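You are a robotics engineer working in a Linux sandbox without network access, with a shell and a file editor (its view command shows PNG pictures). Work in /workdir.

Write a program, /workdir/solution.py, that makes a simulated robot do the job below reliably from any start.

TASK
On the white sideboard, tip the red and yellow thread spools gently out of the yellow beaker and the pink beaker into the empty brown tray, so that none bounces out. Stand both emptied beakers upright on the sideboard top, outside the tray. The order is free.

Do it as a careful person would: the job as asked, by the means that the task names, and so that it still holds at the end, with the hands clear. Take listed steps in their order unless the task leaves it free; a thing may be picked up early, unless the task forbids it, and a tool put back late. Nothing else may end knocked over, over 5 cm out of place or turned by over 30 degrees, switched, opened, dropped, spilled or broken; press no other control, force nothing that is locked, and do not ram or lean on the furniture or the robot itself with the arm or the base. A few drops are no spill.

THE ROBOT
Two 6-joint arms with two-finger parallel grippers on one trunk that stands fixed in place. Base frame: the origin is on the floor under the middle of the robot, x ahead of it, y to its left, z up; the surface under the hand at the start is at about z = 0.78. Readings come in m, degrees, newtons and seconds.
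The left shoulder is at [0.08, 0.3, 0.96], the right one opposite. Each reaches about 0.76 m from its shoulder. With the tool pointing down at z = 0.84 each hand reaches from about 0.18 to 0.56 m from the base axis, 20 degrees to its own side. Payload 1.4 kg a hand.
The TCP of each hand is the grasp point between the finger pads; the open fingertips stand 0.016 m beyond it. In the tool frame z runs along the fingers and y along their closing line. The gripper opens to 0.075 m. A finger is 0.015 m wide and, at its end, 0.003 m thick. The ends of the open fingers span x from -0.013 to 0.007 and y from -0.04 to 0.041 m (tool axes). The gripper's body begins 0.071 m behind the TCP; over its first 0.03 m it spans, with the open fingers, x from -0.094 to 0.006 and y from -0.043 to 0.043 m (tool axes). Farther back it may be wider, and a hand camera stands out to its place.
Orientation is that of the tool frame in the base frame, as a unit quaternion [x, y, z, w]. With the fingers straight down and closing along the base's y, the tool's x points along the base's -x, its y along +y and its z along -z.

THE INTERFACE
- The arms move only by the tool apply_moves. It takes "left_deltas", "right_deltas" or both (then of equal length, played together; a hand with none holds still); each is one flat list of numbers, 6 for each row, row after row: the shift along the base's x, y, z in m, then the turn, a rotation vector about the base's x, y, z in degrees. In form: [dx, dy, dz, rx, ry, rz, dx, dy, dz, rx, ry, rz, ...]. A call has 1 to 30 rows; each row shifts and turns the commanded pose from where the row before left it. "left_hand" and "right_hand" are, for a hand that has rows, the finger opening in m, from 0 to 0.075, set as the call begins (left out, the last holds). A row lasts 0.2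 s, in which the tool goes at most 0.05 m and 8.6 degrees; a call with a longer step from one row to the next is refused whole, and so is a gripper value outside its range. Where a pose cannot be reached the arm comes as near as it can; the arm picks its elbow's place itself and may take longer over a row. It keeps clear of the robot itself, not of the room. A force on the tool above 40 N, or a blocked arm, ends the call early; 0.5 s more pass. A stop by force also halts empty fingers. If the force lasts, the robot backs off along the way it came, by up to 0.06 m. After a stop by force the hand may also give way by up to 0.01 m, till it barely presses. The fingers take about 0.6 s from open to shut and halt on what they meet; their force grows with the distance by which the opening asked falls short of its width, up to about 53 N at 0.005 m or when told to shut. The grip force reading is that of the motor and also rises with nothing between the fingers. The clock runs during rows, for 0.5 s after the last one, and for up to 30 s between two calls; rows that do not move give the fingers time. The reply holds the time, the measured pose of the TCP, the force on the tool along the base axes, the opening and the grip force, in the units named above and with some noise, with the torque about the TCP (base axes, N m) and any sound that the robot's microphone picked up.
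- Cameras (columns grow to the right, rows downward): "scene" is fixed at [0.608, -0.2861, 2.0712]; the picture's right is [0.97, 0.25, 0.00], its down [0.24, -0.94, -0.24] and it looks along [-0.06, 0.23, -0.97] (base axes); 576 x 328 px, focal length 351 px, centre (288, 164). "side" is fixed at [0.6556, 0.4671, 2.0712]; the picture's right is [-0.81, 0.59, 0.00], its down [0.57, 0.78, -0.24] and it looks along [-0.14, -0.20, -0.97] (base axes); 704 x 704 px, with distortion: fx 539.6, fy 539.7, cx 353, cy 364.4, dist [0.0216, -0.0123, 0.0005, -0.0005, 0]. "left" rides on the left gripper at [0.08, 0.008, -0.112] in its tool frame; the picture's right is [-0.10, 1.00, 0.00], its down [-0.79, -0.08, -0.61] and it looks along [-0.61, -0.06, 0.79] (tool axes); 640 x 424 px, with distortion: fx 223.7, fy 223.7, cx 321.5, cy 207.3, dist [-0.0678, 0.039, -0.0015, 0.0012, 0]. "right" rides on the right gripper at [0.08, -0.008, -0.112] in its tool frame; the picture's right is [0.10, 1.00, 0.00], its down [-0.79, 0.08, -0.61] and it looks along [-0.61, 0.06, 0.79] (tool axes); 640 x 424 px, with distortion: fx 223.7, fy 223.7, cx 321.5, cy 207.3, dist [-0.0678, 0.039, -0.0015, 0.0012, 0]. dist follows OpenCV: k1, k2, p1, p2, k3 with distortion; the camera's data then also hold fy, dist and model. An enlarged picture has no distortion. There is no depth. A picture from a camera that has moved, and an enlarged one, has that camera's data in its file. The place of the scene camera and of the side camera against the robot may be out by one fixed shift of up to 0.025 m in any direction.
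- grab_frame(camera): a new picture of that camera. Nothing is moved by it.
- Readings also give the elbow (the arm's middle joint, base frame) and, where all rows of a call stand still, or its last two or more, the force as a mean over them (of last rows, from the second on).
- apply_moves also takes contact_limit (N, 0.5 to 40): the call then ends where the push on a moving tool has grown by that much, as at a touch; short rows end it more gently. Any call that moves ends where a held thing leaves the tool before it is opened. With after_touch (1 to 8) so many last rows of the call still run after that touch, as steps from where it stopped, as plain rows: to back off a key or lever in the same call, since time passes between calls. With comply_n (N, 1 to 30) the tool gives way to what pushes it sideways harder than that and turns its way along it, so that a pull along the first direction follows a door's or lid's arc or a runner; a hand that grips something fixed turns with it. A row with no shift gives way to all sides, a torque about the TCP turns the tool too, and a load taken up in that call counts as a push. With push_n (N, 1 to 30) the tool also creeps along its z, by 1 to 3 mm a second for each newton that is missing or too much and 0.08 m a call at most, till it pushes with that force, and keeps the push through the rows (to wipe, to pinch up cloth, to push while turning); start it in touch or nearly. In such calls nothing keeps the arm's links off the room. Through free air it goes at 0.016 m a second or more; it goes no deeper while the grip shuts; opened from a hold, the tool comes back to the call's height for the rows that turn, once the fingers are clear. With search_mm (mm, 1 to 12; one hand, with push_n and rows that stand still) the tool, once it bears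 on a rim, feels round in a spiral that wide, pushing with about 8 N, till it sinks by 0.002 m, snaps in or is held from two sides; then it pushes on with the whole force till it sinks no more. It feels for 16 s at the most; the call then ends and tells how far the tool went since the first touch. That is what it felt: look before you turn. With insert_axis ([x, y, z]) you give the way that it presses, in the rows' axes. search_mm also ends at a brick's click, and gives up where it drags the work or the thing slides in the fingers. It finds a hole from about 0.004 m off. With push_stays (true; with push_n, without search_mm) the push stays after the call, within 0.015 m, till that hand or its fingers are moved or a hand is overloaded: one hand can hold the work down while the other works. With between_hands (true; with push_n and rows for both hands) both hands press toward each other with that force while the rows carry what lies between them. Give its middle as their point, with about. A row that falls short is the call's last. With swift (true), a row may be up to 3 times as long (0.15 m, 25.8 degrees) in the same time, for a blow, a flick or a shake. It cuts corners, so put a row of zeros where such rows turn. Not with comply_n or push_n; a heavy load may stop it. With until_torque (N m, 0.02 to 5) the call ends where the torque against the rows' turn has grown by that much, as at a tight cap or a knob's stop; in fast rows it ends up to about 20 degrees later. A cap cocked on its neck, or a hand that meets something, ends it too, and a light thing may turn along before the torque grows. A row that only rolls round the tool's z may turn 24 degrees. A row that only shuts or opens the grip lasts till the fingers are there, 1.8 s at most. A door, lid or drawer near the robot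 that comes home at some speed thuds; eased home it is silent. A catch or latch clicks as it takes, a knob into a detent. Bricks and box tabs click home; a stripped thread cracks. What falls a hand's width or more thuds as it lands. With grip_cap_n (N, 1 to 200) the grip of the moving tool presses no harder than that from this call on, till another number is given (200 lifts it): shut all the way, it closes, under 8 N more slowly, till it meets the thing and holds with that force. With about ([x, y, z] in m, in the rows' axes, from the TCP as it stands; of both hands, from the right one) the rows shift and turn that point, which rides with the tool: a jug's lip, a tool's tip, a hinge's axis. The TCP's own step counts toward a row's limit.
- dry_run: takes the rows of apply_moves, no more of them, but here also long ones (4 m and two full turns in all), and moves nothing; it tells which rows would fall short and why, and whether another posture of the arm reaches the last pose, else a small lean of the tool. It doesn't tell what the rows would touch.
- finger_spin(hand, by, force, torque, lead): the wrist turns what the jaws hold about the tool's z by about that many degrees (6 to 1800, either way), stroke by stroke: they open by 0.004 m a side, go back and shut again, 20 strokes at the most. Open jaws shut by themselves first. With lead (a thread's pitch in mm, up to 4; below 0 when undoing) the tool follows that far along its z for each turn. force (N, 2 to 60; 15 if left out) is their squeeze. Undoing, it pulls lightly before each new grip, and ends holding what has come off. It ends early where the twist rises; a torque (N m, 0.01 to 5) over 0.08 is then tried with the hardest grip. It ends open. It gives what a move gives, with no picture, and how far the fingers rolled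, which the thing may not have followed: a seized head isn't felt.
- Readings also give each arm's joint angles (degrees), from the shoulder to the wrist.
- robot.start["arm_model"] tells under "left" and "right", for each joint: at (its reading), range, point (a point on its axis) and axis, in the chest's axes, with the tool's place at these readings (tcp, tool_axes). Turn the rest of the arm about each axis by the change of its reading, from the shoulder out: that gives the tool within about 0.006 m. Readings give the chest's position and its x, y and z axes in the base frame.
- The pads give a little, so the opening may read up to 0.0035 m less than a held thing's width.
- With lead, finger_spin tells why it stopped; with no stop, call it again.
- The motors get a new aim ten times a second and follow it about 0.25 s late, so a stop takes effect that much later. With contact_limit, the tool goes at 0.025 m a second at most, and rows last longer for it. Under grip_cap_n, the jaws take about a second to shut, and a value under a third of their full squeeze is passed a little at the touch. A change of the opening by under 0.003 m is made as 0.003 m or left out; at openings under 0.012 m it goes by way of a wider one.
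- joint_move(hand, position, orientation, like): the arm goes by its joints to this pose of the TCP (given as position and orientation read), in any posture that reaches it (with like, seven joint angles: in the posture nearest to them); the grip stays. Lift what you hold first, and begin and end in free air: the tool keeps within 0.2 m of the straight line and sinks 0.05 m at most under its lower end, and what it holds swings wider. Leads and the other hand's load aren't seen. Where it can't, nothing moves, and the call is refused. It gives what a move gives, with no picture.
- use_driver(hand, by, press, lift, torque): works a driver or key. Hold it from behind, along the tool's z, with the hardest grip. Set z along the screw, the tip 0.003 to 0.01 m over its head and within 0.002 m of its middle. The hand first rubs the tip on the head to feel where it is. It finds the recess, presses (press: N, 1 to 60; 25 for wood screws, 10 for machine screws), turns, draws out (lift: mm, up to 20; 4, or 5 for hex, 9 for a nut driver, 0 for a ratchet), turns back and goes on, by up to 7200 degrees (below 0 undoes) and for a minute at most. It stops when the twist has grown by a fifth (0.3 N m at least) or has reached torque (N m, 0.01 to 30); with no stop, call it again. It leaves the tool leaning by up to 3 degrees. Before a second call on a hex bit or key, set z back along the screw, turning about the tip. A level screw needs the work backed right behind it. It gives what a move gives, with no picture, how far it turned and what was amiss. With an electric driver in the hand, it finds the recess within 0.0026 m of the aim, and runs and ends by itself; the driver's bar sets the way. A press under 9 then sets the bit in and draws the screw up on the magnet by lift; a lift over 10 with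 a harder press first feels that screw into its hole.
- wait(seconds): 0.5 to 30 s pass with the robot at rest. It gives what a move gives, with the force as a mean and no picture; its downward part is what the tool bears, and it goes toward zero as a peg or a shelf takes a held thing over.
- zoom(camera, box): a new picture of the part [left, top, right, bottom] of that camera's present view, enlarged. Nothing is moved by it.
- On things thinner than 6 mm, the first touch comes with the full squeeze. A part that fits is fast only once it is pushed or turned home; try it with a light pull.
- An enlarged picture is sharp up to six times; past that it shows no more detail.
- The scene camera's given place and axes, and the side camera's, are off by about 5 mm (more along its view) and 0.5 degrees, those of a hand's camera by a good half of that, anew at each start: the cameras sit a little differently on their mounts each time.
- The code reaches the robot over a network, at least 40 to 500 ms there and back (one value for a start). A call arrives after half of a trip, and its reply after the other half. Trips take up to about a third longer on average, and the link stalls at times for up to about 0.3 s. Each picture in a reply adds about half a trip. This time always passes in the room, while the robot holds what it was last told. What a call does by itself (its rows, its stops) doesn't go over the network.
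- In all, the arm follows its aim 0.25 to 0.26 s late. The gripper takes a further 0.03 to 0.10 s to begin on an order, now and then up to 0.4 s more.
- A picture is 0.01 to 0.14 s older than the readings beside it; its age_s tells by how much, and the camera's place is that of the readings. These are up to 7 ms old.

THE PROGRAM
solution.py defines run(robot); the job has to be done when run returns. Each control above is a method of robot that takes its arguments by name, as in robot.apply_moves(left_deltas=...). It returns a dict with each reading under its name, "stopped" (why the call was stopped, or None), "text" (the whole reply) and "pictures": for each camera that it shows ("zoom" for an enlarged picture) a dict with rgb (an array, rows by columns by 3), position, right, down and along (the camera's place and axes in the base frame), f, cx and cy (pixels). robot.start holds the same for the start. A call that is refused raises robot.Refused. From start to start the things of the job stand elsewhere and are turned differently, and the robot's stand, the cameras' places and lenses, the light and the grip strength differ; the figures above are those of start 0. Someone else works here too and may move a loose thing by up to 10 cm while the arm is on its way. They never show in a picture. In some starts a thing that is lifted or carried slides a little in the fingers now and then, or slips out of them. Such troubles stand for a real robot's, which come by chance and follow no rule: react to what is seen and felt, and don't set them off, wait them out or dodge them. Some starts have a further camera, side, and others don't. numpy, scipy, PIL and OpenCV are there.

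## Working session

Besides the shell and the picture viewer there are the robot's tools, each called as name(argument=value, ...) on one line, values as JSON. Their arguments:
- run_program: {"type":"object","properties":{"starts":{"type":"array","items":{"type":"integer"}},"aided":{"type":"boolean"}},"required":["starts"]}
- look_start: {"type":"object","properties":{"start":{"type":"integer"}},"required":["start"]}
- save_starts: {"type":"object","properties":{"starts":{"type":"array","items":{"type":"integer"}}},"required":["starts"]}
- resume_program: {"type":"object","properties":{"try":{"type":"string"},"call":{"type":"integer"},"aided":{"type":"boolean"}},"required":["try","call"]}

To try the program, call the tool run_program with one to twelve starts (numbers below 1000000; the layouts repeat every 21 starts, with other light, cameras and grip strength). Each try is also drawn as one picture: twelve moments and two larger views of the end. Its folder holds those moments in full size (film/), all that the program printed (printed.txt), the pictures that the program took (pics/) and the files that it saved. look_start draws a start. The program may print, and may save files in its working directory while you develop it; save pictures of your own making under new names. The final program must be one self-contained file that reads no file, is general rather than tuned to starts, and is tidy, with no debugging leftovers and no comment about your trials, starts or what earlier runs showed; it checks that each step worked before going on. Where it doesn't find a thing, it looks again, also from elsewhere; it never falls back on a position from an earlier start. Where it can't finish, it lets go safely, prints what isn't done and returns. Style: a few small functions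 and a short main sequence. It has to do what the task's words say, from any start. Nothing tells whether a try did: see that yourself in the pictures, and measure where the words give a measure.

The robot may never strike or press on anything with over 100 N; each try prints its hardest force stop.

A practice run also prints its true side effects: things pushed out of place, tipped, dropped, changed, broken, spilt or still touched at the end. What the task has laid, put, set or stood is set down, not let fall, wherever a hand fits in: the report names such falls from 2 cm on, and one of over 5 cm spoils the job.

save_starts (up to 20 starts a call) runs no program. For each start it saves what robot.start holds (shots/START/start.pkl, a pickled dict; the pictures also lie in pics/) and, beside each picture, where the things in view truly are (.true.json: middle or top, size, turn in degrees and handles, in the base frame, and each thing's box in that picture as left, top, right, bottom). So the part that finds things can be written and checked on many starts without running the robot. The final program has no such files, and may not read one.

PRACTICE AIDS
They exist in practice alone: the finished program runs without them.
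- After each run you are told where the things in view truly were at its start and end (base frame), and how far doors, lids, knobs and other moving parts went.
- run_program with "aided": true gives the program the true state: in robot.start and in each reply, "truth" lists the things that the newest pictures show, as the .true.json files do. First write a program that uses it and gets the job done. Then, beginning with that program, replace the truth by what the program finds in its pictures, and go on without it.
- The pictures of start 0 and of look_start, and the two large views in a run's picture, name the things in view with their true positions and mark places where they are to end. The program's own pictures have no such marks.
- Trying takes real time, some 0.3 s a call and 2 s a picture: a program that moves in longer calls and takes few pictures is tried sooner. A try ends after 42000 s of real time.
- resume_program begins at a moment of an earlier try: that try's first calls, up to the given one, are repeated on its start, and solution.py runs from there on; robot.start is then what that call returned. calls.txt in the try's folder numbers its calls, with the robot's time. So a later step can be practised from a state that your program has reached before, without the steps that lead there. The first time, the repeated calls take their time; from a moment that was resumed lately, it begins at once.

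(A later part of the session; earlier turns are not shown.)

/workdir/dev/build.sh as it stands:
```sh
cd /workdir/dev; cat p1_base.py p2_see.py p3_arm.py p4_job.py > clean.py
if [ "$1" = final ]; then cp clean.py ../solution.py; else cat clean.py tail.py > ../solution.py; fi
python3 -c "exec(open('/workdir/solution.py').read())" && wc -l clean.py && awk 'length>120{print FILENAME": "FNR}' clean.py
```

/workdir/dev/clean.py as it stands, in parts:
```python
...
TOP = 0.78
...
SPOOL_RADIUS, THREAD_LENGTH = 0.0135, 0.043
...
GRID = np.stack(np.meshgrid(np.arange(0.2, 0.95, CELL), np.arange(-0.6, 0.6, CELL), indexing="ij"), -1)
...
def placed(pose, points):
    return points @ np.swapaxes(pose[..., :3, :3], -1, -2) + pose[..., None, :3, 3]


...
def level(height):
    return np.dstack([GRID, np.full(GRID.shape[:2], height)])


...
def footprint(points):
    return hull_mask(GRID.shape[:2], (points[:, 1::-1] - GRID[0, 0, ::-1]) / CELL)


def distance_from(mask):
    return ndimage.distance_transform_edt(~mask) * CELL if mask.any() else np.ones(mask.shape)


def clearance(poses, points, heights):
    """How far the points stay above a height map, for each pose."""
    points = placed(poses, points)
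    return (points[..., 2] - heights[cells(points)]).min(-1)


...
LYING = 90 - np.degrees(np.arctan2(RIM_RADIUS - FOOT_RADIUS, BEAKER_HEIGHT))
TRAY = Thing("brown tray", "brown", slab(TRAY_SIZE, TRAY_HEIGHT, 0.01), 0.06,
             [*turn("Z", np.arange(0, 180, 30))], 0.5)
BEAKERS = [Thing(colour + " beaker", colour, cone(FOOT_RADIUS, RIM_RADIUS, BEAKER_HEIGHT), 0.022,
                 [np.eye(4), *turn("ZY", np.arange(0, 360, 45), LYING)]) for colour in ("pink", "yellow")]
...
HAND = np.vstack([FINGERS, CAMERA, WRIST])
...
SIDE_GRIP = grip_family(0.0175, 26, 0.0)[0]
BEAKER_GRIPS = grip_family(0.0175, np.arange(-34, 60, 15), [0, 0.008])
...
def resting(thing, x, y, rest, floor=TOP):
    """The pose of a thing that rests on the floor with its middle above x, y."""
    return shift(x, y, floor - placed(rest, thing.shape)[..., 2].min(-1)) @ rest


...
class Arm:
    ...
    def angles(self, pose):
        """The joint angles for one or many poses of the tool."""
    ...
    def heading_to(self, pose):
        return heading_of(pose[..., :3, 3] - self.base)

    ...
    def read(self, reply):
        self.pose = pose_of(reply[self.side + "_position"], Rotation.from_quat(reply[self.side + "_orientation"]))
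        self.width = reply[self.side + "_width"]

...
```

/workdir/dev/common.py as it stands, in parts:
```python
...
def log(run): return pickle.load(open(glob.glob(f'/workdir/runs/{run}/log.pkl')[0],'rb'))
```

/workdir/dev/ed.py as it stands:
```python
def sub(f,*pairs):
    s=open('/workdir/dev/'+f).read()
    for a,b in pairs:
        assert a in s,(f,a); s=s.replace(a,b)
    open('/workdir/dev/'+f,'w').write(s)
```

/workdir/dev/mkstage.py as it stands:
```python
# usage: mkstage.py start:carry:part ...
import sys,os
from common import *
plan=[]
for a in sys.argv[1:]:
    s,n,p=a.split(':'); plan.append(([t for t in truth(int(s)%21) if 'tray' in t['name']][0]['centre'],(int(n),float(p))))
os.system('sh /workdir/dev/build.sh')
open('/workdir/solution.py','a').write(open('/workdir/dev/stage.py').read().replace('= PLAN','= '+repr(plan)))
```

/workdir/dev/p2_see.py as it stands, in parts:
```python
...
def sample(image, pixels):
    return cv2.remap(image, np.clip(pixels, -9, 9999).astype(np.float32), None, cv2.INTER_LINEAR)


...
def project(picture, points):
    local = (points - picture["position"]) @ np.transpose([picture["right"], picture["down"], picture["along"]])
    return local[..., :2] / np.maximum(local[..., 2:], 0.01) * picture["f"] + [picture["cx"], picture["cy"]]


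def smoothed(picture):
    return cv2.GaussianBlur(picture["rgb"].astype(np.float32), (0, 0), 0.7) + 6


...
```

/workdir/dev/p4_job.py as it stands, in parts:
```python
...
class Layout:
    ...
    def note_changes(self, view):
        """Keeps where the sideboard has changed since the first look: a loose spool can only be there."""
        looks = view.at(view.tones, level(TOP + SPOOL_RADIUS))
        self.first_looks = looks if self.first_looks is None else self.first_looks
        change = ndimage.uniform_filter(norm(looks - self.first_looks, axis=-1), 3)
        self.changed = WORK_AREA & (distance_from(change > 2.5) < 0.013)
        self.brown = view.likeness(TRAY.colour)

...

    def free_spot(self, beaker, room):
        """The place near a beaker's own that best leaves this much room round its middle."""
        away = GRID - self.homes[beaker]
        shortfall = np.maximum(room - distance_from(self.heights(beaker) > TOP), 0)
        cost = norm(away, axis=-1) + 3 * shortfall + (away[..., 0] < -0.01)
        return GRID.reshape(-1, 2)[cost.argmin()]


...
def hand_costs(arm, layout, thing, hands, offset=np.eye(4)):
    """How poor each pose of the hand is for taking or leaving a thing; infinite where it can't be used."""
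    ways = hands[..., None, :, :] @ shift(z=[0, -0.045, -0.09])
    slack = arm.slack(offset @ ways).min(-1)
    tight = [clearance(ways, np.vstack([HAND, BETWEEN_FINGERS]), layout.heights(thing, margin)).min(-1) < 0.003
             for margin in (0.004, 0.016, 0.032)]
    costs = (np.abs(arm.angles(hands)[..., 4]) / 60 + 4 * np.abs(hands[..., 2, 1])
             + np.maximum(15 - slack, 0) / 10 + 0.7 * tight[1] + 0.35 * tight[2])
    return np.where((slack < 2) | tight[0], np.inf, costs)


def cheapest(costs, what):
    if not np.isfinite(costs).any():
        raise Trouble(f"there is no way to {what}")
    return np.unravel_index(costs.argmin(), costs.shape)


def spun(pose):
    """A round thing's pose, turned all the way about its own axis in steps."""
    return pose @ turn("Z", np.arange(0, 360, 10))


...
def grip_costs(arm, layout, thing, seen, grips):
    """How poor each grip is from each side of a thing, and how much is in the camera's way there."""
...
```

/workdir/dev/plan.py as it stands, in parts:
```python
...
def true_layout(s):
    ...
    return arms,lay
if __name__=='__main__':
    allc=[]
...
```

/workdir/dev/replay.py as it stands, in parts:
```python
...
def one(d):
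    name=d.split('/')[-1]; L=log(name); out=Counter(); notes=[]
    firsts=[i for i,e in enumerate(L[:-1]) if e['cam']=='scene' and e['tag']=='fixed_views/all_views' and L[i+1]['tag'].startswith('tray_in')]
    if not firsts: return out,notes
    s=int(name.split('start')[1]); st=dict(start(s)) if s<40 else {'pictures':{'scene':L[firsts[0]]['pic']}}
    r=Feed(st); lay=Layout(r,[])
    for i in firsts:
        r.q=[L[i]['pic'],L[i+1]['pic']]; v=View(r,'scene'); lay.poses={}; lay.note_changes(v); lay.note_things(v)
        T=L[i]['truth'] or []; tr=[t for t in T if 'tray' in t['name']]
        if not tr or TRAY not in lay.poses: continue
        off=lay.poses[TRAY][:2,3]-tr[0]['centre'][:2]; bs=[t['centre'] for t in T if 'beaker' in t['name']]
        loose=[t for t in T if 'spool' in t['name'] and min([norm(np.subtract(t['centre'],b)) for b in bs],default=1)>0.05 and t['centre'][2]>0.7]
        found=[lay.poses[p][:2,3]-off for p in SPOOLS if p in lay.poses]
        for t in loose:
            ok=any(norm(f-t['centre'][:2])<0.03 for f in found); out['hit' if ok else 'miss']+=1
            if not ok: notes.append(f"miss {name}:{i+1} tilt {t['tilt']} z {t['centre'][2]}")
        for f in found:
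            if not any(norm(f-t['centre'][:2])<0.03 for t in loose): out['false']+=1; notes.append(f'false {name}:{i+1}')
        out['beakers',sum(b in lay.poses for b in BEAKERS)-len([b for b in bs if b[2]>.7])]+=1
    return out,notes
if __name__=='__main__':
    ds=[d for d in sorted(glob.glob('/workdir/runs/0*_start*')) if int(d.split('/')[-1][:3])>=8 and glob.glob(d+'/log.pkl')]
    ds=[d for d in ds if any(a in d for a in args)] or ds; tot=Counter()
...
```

View /workdir/dev/t.png

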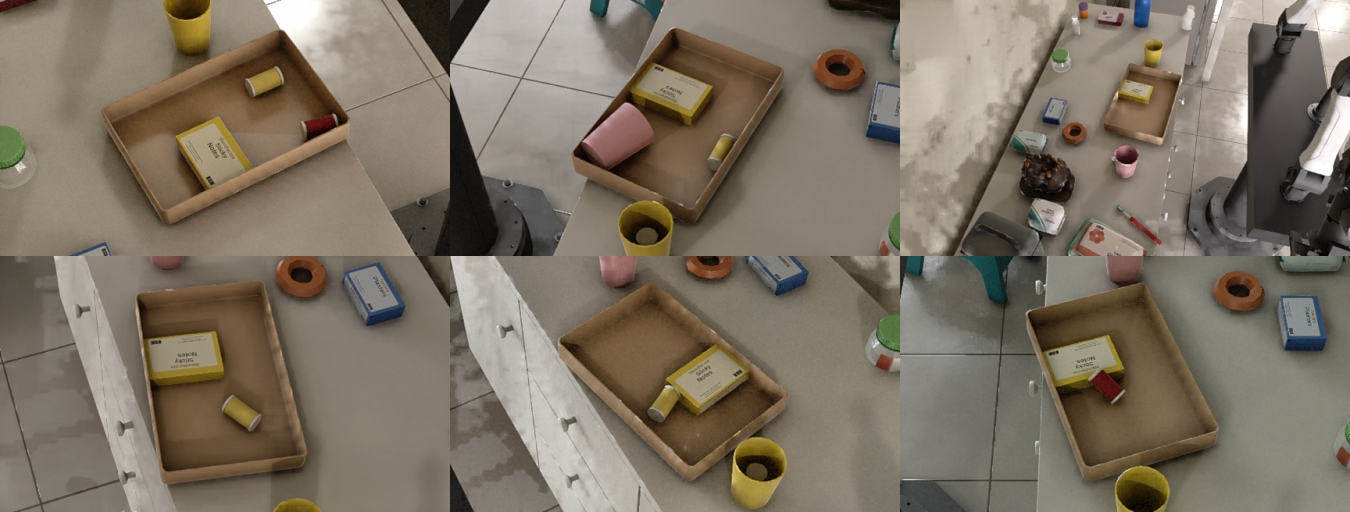

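```bash
cd /workdir/dev && cat > chg.py <<'EOF'
import sys; sys.argv=['x']
exec(open('plan.py').read().split("if __name__")[0])
rows=[]
for d in sorted(glob.glob('/workdir/runs/0*_start*')):
    name=d.split('/')[-1]
    if int(name[:3])<8 or not glob.glob(d+'/log.pkl'): continue
    L=log(name); firsts=[i for i,e in enumerate(L[:-1]) if e['cam']=='scene' and e['tag']=='fixed_views/all_views' and L[i+1]['tag'].startswith('tray_in')]
    if len(firsts)<2: continue
    def looks(e): return sample(np.sqrt(smoothed(e['pic'])),project(e['pic'],level(TOP+SPOOL_RADIUS)))
    a=looks(L[firsts[0]]); 
    for i in (firsts[1],firsts[-1]):
        ch=ndimage.uniform_filter(norm(looks(L[i])-a,axis=-1),3); T=L[i]['truth']; tr=[t for t in T if 'tray' in t['name']]; f=[p for n,p,_ in L[i+1]['fits'] if n=='brown tray' and p is not None]
        if not tr or not f: continue
        off=f[0][:2,3]-tr[0]['centre'][:2]; bs=[t['centre'] for t in T if 'beaker' in t['name']]
        sp=[ch[norm(GRID-off-t['centre'][:2],axis=-1)<0.011].max() for t in T if 'spool' in t['name'] and min([norm(np.subtract(t['centre'],b)) for b in bs],default=1)>0.05 and t['centre'][2]>.7]
        rows.append((name,np.percentile(ch[footprint(placed(f[0],TRAY.shape))],[50,75]).round(2),np.round(sp,1)))
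n=np.array([r[1] for r in rows]); print(np.percentile(n,[50,90,100],axis=0)); s=np.concatenate([r[2] for r in rows]); print(np.sort(s)[:20],len(s))
EOF
python3 chg.py
```

```text
[[0.22  0.53 ]
 [0.587 1.483]
 [2.9   4.78 ]]
[1.5        2.0999999  2.29999995 2.29999995 2.4000001  2.4000001
 2.5        2.5        2.5999999  2.70000005 2.70000005 2.79999995
 2.79999995 2.79999995 2.9000001  2.9000001  2.9000001  2.9000001
 2.9000001  3.        ] 153
```

```bash
cd /workdir/dev && sed -i 's/distance_from(change > 2.5) < 0.013/distance_from(change > 1.5) < 0.013/' p4_job.py && OMP_NUM_THREADS=1 python3 replay.py | cut -c1-130; python3 mkstage.py 32:0:0 25:0:0 24:4:0.1 22:1:0.1 29:1:0.2 35:4:0.0
```

```text
miss 015_start22:44 tilt 122 z 0.809; miss 015_start22:59 tilt 122 z 0.809
miss 015_start24:50 tilt 90 z 0.798
miss 015_start27:9 tilt 90 z 0.798; miss 015_start27:12 tilt 90 z 0.798; miss 015_start27:18 tilt 90 z 0.798; miss 015_start27:24 
miss 015_start28:32 tilt 116 z 0.808
miss 016_start27:9 tilt 90 z 0.798; miss 016_start27:14 tilt 90 z 0.798; miss 016_start27:21 tilt 90 z 0.798; miss 016_start27:26 
miss 016_start31:13 tilt 90 z 0.794; miss 016_start31:18 tilt 90 z 0.794; miss 016_start31:23 tilt 90 z 0.794; miss 016_start31:28
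false 017_start23:9
miss 017_start26:21 tilt 90 z 0.798; miss 017_start26:35 tilt 90 z 0.798
miss 018_start25:43 tilt 90 z 0.794; false 018_start25:43
miss 018_start30:44 tilt 116 z 0.808
Counter({('beakers', 0): 312, 'hit': 259, 'miss': 40, ('beakers', -1): 15, 'false': 2})
1004 clean.py
```

run_program(starts=[32,25,45,43,50,56], aided=true)

```text
start 32: the program ran to its end; ended at 323 s after 138 calls; force stops 0; side effects: none; picture: runs/020_start32/film.png
truly, at the start (base frame, m): plastic beaker middle [0.52, -0.2, 0.823], turned 0.0 degrees; catch-all tray middle [0.545, -0.047, 0.8], turned 3.0 degrees; thread spool middle [0.52, -0.2, 0.809], turned 0.0 degrees; sideboard top top [0.652, 0.095, 0.78], turned -90.0 degrees; plastic beaker middle [0.52, 0.3, 0.823], turned 0.0 degrees; thread spool middle [0.52, 0.3, 0.809], turned 0.0 degrees; hand sanitiser bottle middle [0.41, -0.445, 0.83], turned -60.0 degrees; toothbrush middle [0.451, 0.46, 0.787], turned -30.0 degrees; baby oil bottle middle [0.6, -0.42, 0.868], turned 0.0 degrees; hand wipes pack middle [0.505, 0.57, 0.85], turned -15.0 degrees; baby wipes pack middle [0.505, 0.57, 0.807], turned 160.0 degrees; tape roll middle [0.71, 0.2, 0.792], turned 0.0 degrees; carved money toad middle [0.735, 0.4, 0.845], turned 0.0 degrees; sticky notes pack middle [0.583, -0.003, 0.795], turned 93.0 degrees; card wallet case middle [0.73, -0.42, 0.791], turned 0.0 degrees; cotton pads pack middle [0.695, 0.512, 0.825], turned -5.0 degrees
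truly, at the end (base frame, m): plastic beaker middle [0.532, -0.226, 0.823], turned 1.0 degrees; catch-all tray middle [0.545, -0.047, 0.8], turned 3.0 degrees; thread spool middle [0.494, -0.005, 0.798], turned -158.0 degrees; sideboard top top [0.652, 0.095, 0.78], turned -90.0 degrees; plastic beaker middle [0.537, 0.236, 0.823], turned -11.0 degrees; thread spool middle [0.447, -0.02, 0.798], turned -168.0 degrees; hand sanitiser bottle middle [0.41, -0.445, 0.83], turned -60.0 degrees; toothbrush middle [0.451, 0.46, 0.787], turned -30.0 degrees; hand wipes pack middle [0.505, 0.57, 0.85], turned -15.0 degrees; ballpoint pen middle [0.45, 0.687, 0.784], turned 5.0 degrees; baby wipes pack middle [0.505, 0.57, 0.807], turned 160.0 degrees
truly, parts that move: sideboard near door turns from 0 (shut) to 100 (open) degrees: 0 at the start, 0 to 0 on the way, 0 at the end; sideboard top drawer slides from 0 (shut) to 363 (open) mm: 0 at the start, 0 to 0 on the way, 0 at the end; sideboard second drawer slides from 0 (shut) to 363 (open) mm: 0 at the start, 0 to 0 on the way, 0 at the end
there is no way to set the yellow spool down
there is no way to set the yellow spool down
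Done: both spools are in the tray, both beakers stand.

start 25: the program ran to its end; ended at 416 s after 160 calls; force stops 0; side effects: none; picture: runs/020_start25/film.png
truly, at the start (base frame, m): plastic beaker middle [0.47, -0.25, 0.823], turned 0.0 degrees; catch-all tray middle [0.468, -0.038, 0.8], turned -97.0 degrees; thread spool middle [0.47, -0.25, 0.809], turned 0.0 degrees; sideboard top top [0.602, 0.045, 0.78], turned -90.0 degrees; plastic beaker middle [0.47, 0.25, 0.823], turned 0.0 degrees; thread spool middle [0.47, 0.25, 0.809], turned 0.0 degrees; toothbrush middle [0.401, 0.41, 0.787], turned -30.0 degrees; hand sanitiser bottle middle [0.36, -0.495, 0.83], turned -60.0 degrees; baby oil bottle middle [0.55, -0.47, 0.868], turned 0.0 degrees; hand wipes pack middle [0.455, 0.52, 0.85], turned -15.0 degrees; baby wipes pack middle [0.455, 0.52, 0.807], turned 160.0 degrees; sticky notes pack middle [0.505, -0.083, 0.795], turned -7.0 degrees; carved money toad middle [0.685, 0.35, 0.845], turned 0.0 degrees; cotton pads pack middle [0.645, 0.462, 0.825], turned -5.0 degrees; tape roll middle [0.66, 0.15, 0.792], turned 0.0 degrees; card wallet case middle [0.68, -0.47, 0.791], turned 0.0 degrees
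truly, at the end (base frame, m): plastic beaker middle [0.484, -0.254, 0.823], turned -30.0 degrees; catch-all tray middle [0.468, -0.038, 0.8], turned -97.0 degrees; thread spool middle [0.468, -0.023, 0.808], turned -162.0 degrees; sideboard top top [0.602, 0.045, 0.78], turned -90.0 degrees; plastic beaker middle [0.487, 0.323, 0.823], turned 10.0 degrees; thread spool middle [0.421, -0.004, 0.798], turned -60.0 degrees; hand sanitiser bottle middle [0.36, -0.495, 0.83], turned -60.0 degrees; ballpoint pen middle [0.4, 0.637, 0.784], turned 5.0 degrees; hand wipes pack middle [0.455, 0.52, 0.85], turned -15.0 degrees; toothbrush middle [0.401, 0.41, 0.787], turned -30.0 degrees; baby wipes pack middle [0.455, 0.52, 0.807], turned 160.0 degrees
truly, parts that move: sideboard near door turns from 0 (shut) to 100 (open) degrees: 0 at the start, 0 to 0 on the way, 0 at the end; sideboard top drawer slides from 0 (shut) to 363 (open) mm: 0 at the start, 0 to 0 on the way, 0 at the end
Done: both spools are in the tray, both beakers stand.

start 45: the program ran to its end; ended at 473 s after 202 calls; force stops 0; side effects: none; picture: runs/020_start45/film.png
truly, at the start (base frame, m): plastic beaker middle [0.47, -0.25, 0.823], turned 0.0 degrees; catch-all tray middle [0.497, -0.081, 0.8], turned 5.0 degrees; thread spool middle [0.47, -0.25, 0.809], turned 0.0 degrees; sideboard top top [0.602, 0.045, 0.78], turned -90.0 degrees; plastic beaker middle [0.47, 0.25, 0.823], turned 0.0 degrees; thread spool middle [0.47, 0.25, 0.809], turned 0.0 degrees; toothbrush middle [0.401, 0.41, 0.787], turned -30.0 degrees; hand sanitiser bottle middle [0.36, -0.495, 0.83], turned -60.0 degrees; hand wipes pack middle [0.455, 0.52, 0.85], turned -15.0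 degrees; baby oil bottle middle [0.55, -0.47, 0.868], turned 0.0 degrees; baby wipes pack middle [0.455, 0.52, 0.807], turned 160.0 degrees; carved money toad middle [0.685, 0.35, 0.845], turned 0.0 degrees; cotton pads pack middle [0.645, 0.462, 0.825], turned -5.0 degrees; sticky notes pack middle [0.533, -0.035, 0.795], turned 95.0 degrees; tape roll middle [0.66, 0.15, 0.792], turned 0.0 degrees; card wallet case middle [0.68, -0.47, 0.791], turned 0.0 degrees
truly, at the end (base frame, m): plastic beaker middle [0.487, -0.268, 0.823], turned 152.0 degrees; catch-all tray middle [0.497, -0.081, 0.8], turned 5.0 degrees; thread spool middle [0.456, -0.092, 0.809], turned -118.0 degrees; sideboard top top [0.602, 0.045, 0.78], turned -90.0 degrees; plastic beaker middle [0.481, 0.247, 0.823], turned -3.0 degrees; thread spool middle [0.421, -0.064, 0.798], turned 132.0 degrees; hand sanitiser bottle middle [0.36, -0.495, 0.83], turned -60.0 degrees; ballpoint pen middle [0.4, 0.637, 0.784], turned 5.0 degrees; hand wipes pack middle [0.455, 0.52, 0.85], turned -15.0 degrees; toothbrush middle [0.401, 0.41, 0.787], turned -30.0 degrees; baby wipes pack middle [0.455, 0.52, 0.807], turned 160.0 degrees
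truly, parts that move: sideboard near door turns from 0 (shut) to 100 (open) degrees: 0 at the start, 0 to 0 on the way, 0 at the end; sideboard top drawer slides from 0 (shut) to 363 (open) mm: 0 at the start, 0 to 0 on the way, 0 at the end; sideboard second drawer slides from 0 (shut) to 363 (open) mm: 0 at the start, 0 to 0 on the way, 0 at the end
staged drop
Done: both spools are in the tray, both beakers stand.

start 43: the program ran to its end; ended at 331 s after 139 calls; force stops 0; side effects: none; picture: runs/020_start43/film.png
truly, at the start (base frame, m): plastic beaker middle [0.47, -0.25, 0.823], turned 0.0 degrees; catch-all tray middle [0.482, 0.039, 0.8], turned 88.0 degrees; thread spool middle [0.47, -0.25, 0.809], turned 0.0 degrees; sideboard top top [0.602, 0.045, 0.78], turned -90.0 degrees; plastic beaker middle [0.47, 0.25, 0.823], turned 0.0 degrees; thread spool middle [0.47, 0.25, 0.809], turned 0.0 degrees; toothbrush middle [0.401, 0.41, 0.787], turned -30.0 degrees; hand sanitiser bottle middle [0.36, -0.495, 0.83], turned -60.0 degrees; hand wipes pack middle [0.455, 0.52, 0.85], turned -15.0 degrees; baby oil bottle middle [0.55, -0.47, 0.868], turned 0.0 degrees; baby wipes pack middle [0.455, 0.52, 0.807], turned 160.0 degrees; sticky notes pack middle [0.441, 0.08, 0.795], turned 178.0 degrees; carved money toad middle [0.685, 0.35, 0.845], turned 0.0 degrees; cotton pads pack middle [0.645, 0.462, 0.825], turned -5.0 degrees; tape roll middle [0.66, 0.15, 0.792], turned 0.0 degrees; card wallet case middle [0.68, -0.47, 0.791], turned 0.0 degrees
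truly, at the end (base frame, m): plastic beaker middle [0.488, -0.247, 0.823], turned -11.0 degrees; catch-all tray middle [0.482, 0.037, 0.8], turned 88.0 degrees; thread spool middle [0.488, -0.063, 0.809], turned 157.0 degrees; sideboard top top [0.602, 0.045, 0.78], turned -90.0 degrees; plastic beaker middle [0.501, 0.279, 0.823], turned -150.0 degrees; thread spool middle [0.544, -0.017, 0.798], turned 136.0 degrees; hand sanitiser bottle middle [0.36, -0.495, 0.83], turned -60.0 degrees; hand wipes pack middle [0.433, 0.56, 0.85], turned -9.0 degrees; ballpoint pen middle [0.4, 0.637, 0.784], turned 5.0 degrees; toothbrush middle [0.401, 0.41, 0.787], turned -30.0 degrees; baby wipes pack middle [0.455, 0.52, 0.807], turned 160.0 degrees
truly, parts that move: sideboard near door turns from 0 (shut) to 100 (open) degrees: 0 at the start, 0 to 0 on the way, 0 at the end; sideboard top drawer slides from 0 (shut) to 363 (open) mm: 0 at the start, 0 to 0 on the way, 0 at the end; sideboard second drawer slides from 0 (shut) to 363 (open) mm: 0 at the start, 0 to 0 on the way, 0 at the end
staged drop
Done: both spools are in the tray, both beakers stand.

start 50: the program ran to its end; ended at 883 s after 389 calls; force stops 0; side effects: spool on the floor; hand wipes was pushed out of place; picture: runs/020_start50/film.png
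truly, at the start (base frame, m): plastic beaker middle [0.47, -0.25, 0.823], turned 0.0 degrees; catch-all tray middle [0.475, -0.049, 0.8], turned 90.0 degrees; thread spool middle [0.47, -0.25, 0.809], turned 0.0 degrees; sideboard top top [0.602, 0.045, 0.78], turned -90.0 degrees; plastic beaker middle [0.47, 0.25, 0.823], turned 0.0 degrees; thread spool middle [0.47, 0.25, 0.809], turned 0.0 degrees; toothbrush middle [0.401, 0.41, 0.787], turned -30.0 degrees; hand sanitiser bottle middle [0.36, -0.495, 0.83], turned -60.0 degrees; hand wipes pack middle [0.455, 0.52, 0.85], turned -15.0 degrees; baby oil bottle middle [0.55, -0.47, 0.868], turned 0.0 degrees; baby wipes pack middle [0.455, 0.52, 0.807], turned 160.0 degrees; carved money toad middle [0.685, 0.35, 0.845], turned 0.0 degrees; cotton pads pack middle [0.645, 0.462, 0.825], turned -5.0 degrees; sticky notes pack middle [0.433, -0.009, 0.795], turned -180.0 degrees; tape roll middle [0.66, 0.15, 0.792], turned 0.0 degrees; card wallet case middle [0.68, -0.47, 0.791], turned 0.0 degrees
truly, at the end (base frame, m): plastic beaker middle [0.49, -0.27, 0.823], turned -6.0 degrees; catch-all tray middle [0.475, -0.049, 0.8], turned 90.0 degrees; thread spool middle [0.457, -0.122, 0.798], turned 22.0 degrees; sideboard top top [0.602, 0.045, 0.78], turned -90.0 degrees; plastic beaker middle [0.501, 0.251, 0.823], turned 135.0 degrees; thread spool middle [0.118, -0.224, 0.014], turned -111.0 degrees; hand sanitiser bottle middle [0.36, -0.495, 0.83], turned -60.0 degrees; hand wipes pack middle [0.437, 0.573, 0.85], turned -11.0 degrees; ballpoint pen middle [0.4, 0.637, 0.784], turned 5.0 degrees; toothbrush middle [0.393, 0.419, 0.787], turned -26.0 degrees; baby wipes pack middle [0.455, 0.52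, 0.807], turned 160.0 degrees
truly, parts that move: sideboard near door turns from 0 (shut) to 100 (open) degrees: 0 at the start, 0 to 0 on the way, 0 at the end; sideboard top drawer slides from 0 (shut) to 363 (open) mm: 0 at the start, 0 to 0 on the way, 0 at the end; sideboard second drawer slides from 0 (shut) to 363 (open) mm: 0 at the start, 0 to 0 on the way, 0 at the end
staged drop
Not done: the yellow spool was not seen in the tray

start 56: the program ran to its end; ended at 334 s after 140 calls; force stops 0; side effects: none; picture: runs/020_start56/film.png
truly, at the start (base frame, m): plastic beaker middle [0.57, -0.25, 0.823], turned 0.0 degrees; catch-all tray middle [0.551, -0.001, 0.8], turned -71.0 degrees; thread spool middle [0.57, -0.25, 0.809], turned 0.0 degrees; sideboard top top [0.702, 0.045, 0.78], turned -90.0 degrees; plastic beaker middle [0.57, 0.25, 0.823], turned 0.0 degrees; thread spool middle [0.57, 0.25, 0.809], turned 0.0 degrees; toothbrush middle [0.501, 0.41, 0.787], turned -30.0 degrees; hand sanitiser bottle middle [0.46, -0.495, 0.83], turned -60.0 degrees; hand wipes pack middle [0.555, 0.52, 0.85], turned -15.0 degrees; baby wipes pack middle [0.555, 0.52, 0.807], turned 160.0 degrees; baby oil bottle middle [0.65, -0.47, 0.868], turned 0.0 degrees; sticky notes pack middle [0.604, -0.025, 0.795], turned 19.0 degrees; ballpoint pen middle [0.5, 0.637, 0.784], turned 5.0 degrees; cotton pads pack middle [0.745, 0.462, 0.825], turned -5.0 degrees; carved money toad middle [0.785, 0.35, 0.845], turned 0.0 degrees; tape roll middle [0.76, 0.15, 0.792], turned 0.0 degrees
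truly, at the end (base frame, m): plastic beaker middle [0.574, -0.264, 0.823], turned -86.0 degrees; catch-all tray middle [0.553, 0.0, 0.8], turned -71.0 degrees; thread spool middle [0.523, -0.149, 0.809], turned -148.0 degrees; sideboard top top [0.702, 0.045, 0.78], turned -90.0 degrees; plastic beaker middle [0.576, 0.25, 0.823], turned -1.0 degrees; thread spool middle [0.513, 0.011, 0.798], turned -21.0 degrees; hand sanitiser bottle middle [0.46, -0.495, 0.83], turned -60.0 degrees
truly, parts that move: sideboard near door turns from 0 (shut) to 100 (open) degrees: 0 at the start, 0 to 0 on the way, 0 at the end; sideboard top drawer slides from 0 (shut) to 363 (open) mm: 0 at the start, 0 to 0 on the way, 0 at the end; sideboard second drawer slides from 0 (shut) to 363 (open) mm: 0 at the start, 0 to 0 on the way, 0 at the end
staged drop
Done: both spools are in the tray, both beakers stand.
```

```bash
cd /workdir/dev && python3 brief.py 020; grep -v "^ *tip\|fixed_views\|spool end\|tray_in\|glide\|all_views" ../runs/020_start43/log.txt | cut -c1-150 | grep -A26 STAGED; grep -v "^ *tip\|fixed_views\|spool end\|tray_in\|glide\|all_views" ../runs/020_start50/log.txt | cut -c1-190 | grep -A36 STAGED
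```

```text
25 eP eY eP | STUCK122@50 off[-25,229,-3] lag0 ; out113@32 off[0,-4,0] lag6 ; out117@50 off[21,6,-9] lag1 | low 25,25,25 tray 0.94,0.97,0.85 ck  hand8
32 eP gY gY eY | out106@57 off[-120,247,-42] lag-13 ; out116@39 off[7,-4,1] lag5 | low 24,69,24,22 tray 0.99,0.95 ck  
     TROUBLE in gather there is no way to set the yellow spool down
     TROUBLE in gather there is no way to set the yellow spool down
43 eP rP eP eY | lip29 ; out106@28 off[14,-5,11] lag10 ; out113@40 off[3,8,-1] lag2 | low 16,27,25 tray 0.98,1.01,0.97 ck  
     TROUBLE in empty staged drop
     MOVED call 51 hand wipes pack [9, 2, 0]
     MOVED call 53 hand wipes pack [-31, 38, 0]
45 eP eY rY eY eY | out118@49 off[-3,-11,2] lag5 ; lip36 ; STUCK126@59 off[0,-2,1] lag3 ; out114@33 off[-1,-1,-1] lag0 | low 24,22,26,25 tray 1.04,0.95,0.99,0.97 ck  hand4
     TROUBLE in empty staged drop
50 eP rP eP eY eP eP eY eY | lip49 ; out99@36 off[-4,3,-8] lag1 ; out113@30 off[-1,-12,-8] lag0 ; out105@32 off[-5,-1,15] lag8 ; out105@34 off[-6,0,6] lag7 ; out102@24 off[-11,2,-7] lag0 ; out104@26 off[-9,3,-6] lag0 | low 23,30,26,24,26,27,28 tray 0.95,0.94,0.90,0.97,0.96,0.97,0.97 ck  hand24
     MOVED call 23 plastic beaker [0, -3, 0]
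     TROUBLE in empty staged drop
     MOVED call 53 toothbrush [-8, 9, 0]
     MOVED call 53 hand wipes pack [-18, 53, 0]
56 eP eY rY eY | out117@52 off[-15,-1,-6] lag6 ; lip43 ; out112@54 off[-11,2,0] lag8 | low 26,22,29 tray 0.96,0.95,0.97 ck  
     TROUBLE in empty staged drop
  STAGED drop [('plastic beaker', [470, -250, 823], 0), ('thread spool', [470, -250, 809], 0), ('plastic beaker', [414, 302, 810], 86), ('thread spool
  TROUBLE in pour staged drop
  TROUBLE in empty staged drop
let_go c 24
let_go c 28
raise_fallen pink beaker c 30
  #10 c32 left look/examine pink beaker 1.06 [418, 306, 823] tilt 86 err [4, 4, 13] true tilt 86
take pink beaker c 32
  #11 c34 left look/take pink beaker 1.05 [418, 304, 818] tilt 87 err [4, 2, 8] true tilt 86
  #12 c37 left look/take pink beaker 1.03 [415, 303, 815] tilt 87 err [1, 1, 5] true tilt 86
  #13 c39 left look/take pink beaker 0.99 [414, 303, 812] tilt 89 err [0, 1, 2] true tilt 86
  #14 c43 left look/check pink beaker 0.80 [409, 303, 886] tilt 88 err [-1, 1, 5] true tilt 85
  held [11, 0, 31] [-52, 0] w 0.0653
put c 44
  #16 c47 left look/check pink beaker 0.84 [472, 268, 895] tilt 2 err [-5, -1, 1] true tilt 1
  held [12, 0, 31] [-53, 1] w 0.0653
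  STOP call 51 stopped in row 8 (left hand): the force on the tool changed by as much as was asked; the commanded pose now lies on the row's line, as 
  MOVED call 51 hand wipes pack [9, 2, 0]
  lowered 16 force [1.2, -0.4, -0.1] w 0.0653
  MOVED call 53 hand wipes pack [-31, 38, 0]
empty pink beaker c 56
sight_tray pink beaker c 56
  plan at [444, -82] head 70 lip [32, 26, 32, 43, 54] slack 10
  #19 c58 left look/sight_tray brown tray 1.01 [488, 22, 804] tilt 3 err [6, -15, 4] true tilt 0
  plan at [444, -82] head 70 lip [32, 26, 32, 43, 54] slack 8
  #20 c60 left look/examine pink beaker 0.98 [492, 282, 835] tilt 2 err [4, 3, 12] true tilt 0
take pink beaker c 60
  STAGED drop [('plastic beaker', [470, -250, 823], 0), ('thread spool', [470, -250, 809], 0), ('plastic beaker', [423, 191, 810], 86), ('thread spool', [118, -224, 14], 90)]
  TROUBLE in pour staged drop
  TROUBLE in empty staged drop
let_go c 24
let_go c 28
raise_fallen pink beaker c 30
  #10 c32 left look/examine pink beaker 0.90 [414, 198, 812] tilt 83 err [-9, 7, 2] true tilt 86
take pink beaker c 32
  #11 c34 left look/take pink beaker 0.98 [415, 193, 815] tilt 83 err [-8, 2, 5] true tilt 86
  #12 c37 left look/take pink beaker 0.96 [417, 193, 812] tilt 84 err [-6, 2, 2] true tilt 86
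  #13 c39 left look/take pink beaker 0.85 [418, 191, 810] tilt 85 err [-5, 0, 0] true tilt 86
  #14 c43 left look/check pink beaker 1.00 [413, 192, 880] tilt 84 err [-4, -1, 1] true tilt 84
  held [12, -1, 29] [-52, 1] w 0.066
put c 44
  #16 c47 left look/check pink beaker 0.88 [467, 252, 894] tilt 1 err [1, -2, 2] true tilt 1
  held [11, -1, 29] [-54, 0] w 0.066
  STOP call 51 stopped in row 8 (left hand): the force on the tool changed by as much as was asked; the commanded pose now lies on the row's line, as far along as the tool got
  lowered 23 force [-0.5, 0.4, -0.2] w 0.066
  MOVED call 53 toothbrush [-8, 9, 0]
  MOVED call 53 hand wipes pack [-18, 53, 0]
empty pink beaker c 56
sight_tray pink beaker c 56
  plan at [425, -138] head 50 lip [34, 41, 50, 60, 70] slack 13
  #19 c59 left look/sight_tray brown tray 0.94 [473, -50, 802] tilt 0 err [-2, -1, 2] true tilt 0
  plan at [413, -138] head 50 lip [34, 41, 50, 60, 70] slack 19
  #20 c61 left look/examine pink beaker 0.92 [456, 261, 823] tilt 1 err [-9, 7, 0] true tilt 0
take pink beaker c 61
  #21 c63 left look/take pink beaker 0.71 [458, 254, 822] tilt 1 err [-7, 0, -1] true tilt 0
  #22 c66 left look/take pink beaker 0.82 [460, 254, 820] tilt 1 err [-5, 0, -3] true tilt 0
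  #23 c68 left look/take pink beaker 0.66 [462, 253, 820] tilt 1 err [-3, -1, -3] true tilt 0
  #24 c72 left look/check pink beaker 0.80 [459, 252, 890] tilt 4 err [-3, -2, -3] true tilt 2
  held [-3, -1, -3] [3, 0] w 0.0645
pour c 72
  plan at [413, -138] head 50 lip [37, 38, 48, 58, 68] slack 19
  #25 c74 left look/check pink beaker 0.93 [406, -164, 911] tilt 79 err [-4, -5, 4] true tilt 77
  held [-3, -1, -3] [5, -1] w 0.0645
  plan at [413, -138] head 50 lip [36, 35, 44, 54, 64] slack 19
```

```bash
cd /workdir/dev && cp p4_job.py p4_bak.py && python3 - <<'EOF'
from ed import sub
sub('p4_job.py',('''    def free_spot(self, beaker, room):
''','''    def surroundings(self):
        """Heights that allow for other things, which may stand anywhere but near the arms' ways to the beakers."""
        ends = np.array([*self.homes.values(), *(arm.base[:2] for arm in self.arms)])
        return TOP + 0.15 * (distance_from(footprint(ends)) > 0.13)

    def free_spot(self, beaker, room):
'''),
('''    costs = (np.abs(arm.angles(hands)[..., 4]) / 60 + 4 * np.abs(hands[..., 2, 1])
''','''    astray = np.maximum(-clearance(ways, HAND, layout.surroundings()).min(-1), 0)
    costs = (np.abs(arm.angles(hands)[..., 4]) / 60 + 4 * np.abs(hands[..., 2, 1]) + 20 * astray
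'''))
EOF
python3 res.py -v; python3 plan.py -q; cat > nrm.py <<'EOF'
import sys; sys.argv=['x']
exec(open('plan.py').read().split("if __name__")[0])
for s in range(21):
    arms,lay=true_layout(s); o=[]
    for arm,b in zip(arms,BEAKERS):
        if b in lay.poses:
            c=grip_costs(arm,lay,b,lay.poses[b],SIDE_GRIP[None]); i=cheapest(c,'')[0]; o.append((round(i*10-arm.heading_to(lay.poses[b])+180)%360-180,round(float(c.min()),1)))
    st=spun(resting(b,*lay.free_spot(b,.09),np.eye(4)))[:,None]@BEAKER_GRIPS
    print(s,o,''.join(str(int(x)) for x in hand_costs(arm,lay,b,st).min(0)<2))
EOF
python3 nrm.py
```

```text
[(('top', '1'), 92), (('top', '2'), 54), (('top', 'grip'), 1), (('tray', '1'), 10), (('tray', '2'), 9), (('tray', 'grip'), 2)] 64.66655564308167
(6, 0, 'top', 0.74, -106, 'grip')
(14, 7, 'tray', 0.51, -87, 'grip')
(17, 6, 'tray', 0.57, 128, 'grip')
mean lip 0.0436 max 0.0594
0 [(-10, 0.2), (-2, 0.0)] 0000000000000000101011111111
1 [(17, 0.4), (-17, 0.4)] 0000000000000000101011111111
2 [(1, 0.0), (0, 0.0)] 0000000000000000101010101111
3 [(17, 0.4), (13, 0.4)] 0000000000000000101010101111
4 [(17, 0.4), (-17, 0.4)] 0000000000000000101011101111
5 [(2, 0.0), (0, 0.0)] 0000000000000000101010101111
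6 [(1, 0.0), (0, 0.0)] 0000000000000000101010101111
7 [(2, 0.0), (0, 0.0)] 0000000000000000101010101111
8 [(17, 0.4), (13, 0.4)] 0000000000000000101010111111
9 [(-4, 0.1), (4, 0.1)] 0000000000000000101011111111
10 [(0, 0.0), (-2, 0.0)] 0000000000000000101010101111
11 [(0, 0.0), (-2, 0.0)] 0000000000000000101010101111
12 [(-4, 0.1), (4, 0.1)] 0000000000000000101010101111
13 [(-4, 0.1), (4, 0.1)] 0000000000000000101011111111
14 [(-4, 0.1), (4, 0.1)] 0000000000000000101011101111
15 [(2, 0.0), (0, 0.0)] 0000000000000000101010101111
16 [(2, 0.0), (0, 0.0)] 0000000000000000101010101111
17 [(-4, 0.1), (4, 0.1)] 0000000000000000101010101111
18 [(-4, 0.1), (4, 0.1)] 0000000000000000101010111111
19 [(-4, 0.1), (4, 0.1)] 0000000000000000101011101111
20 [(-4, 0.1), (4, 0.1)] 0000000000000000101010111111
```

```bash
cd /workdir/dev && sed -i 's/+ 20 \* astray/+ 30 * astray/' p4_job.py && python3 mkstage.py 22:1:0.1 29:1:0.1 24:4:0.05 26:4:0.1 30:1:0.05 39:4:0.15
```

```text
1010 clean.py
```

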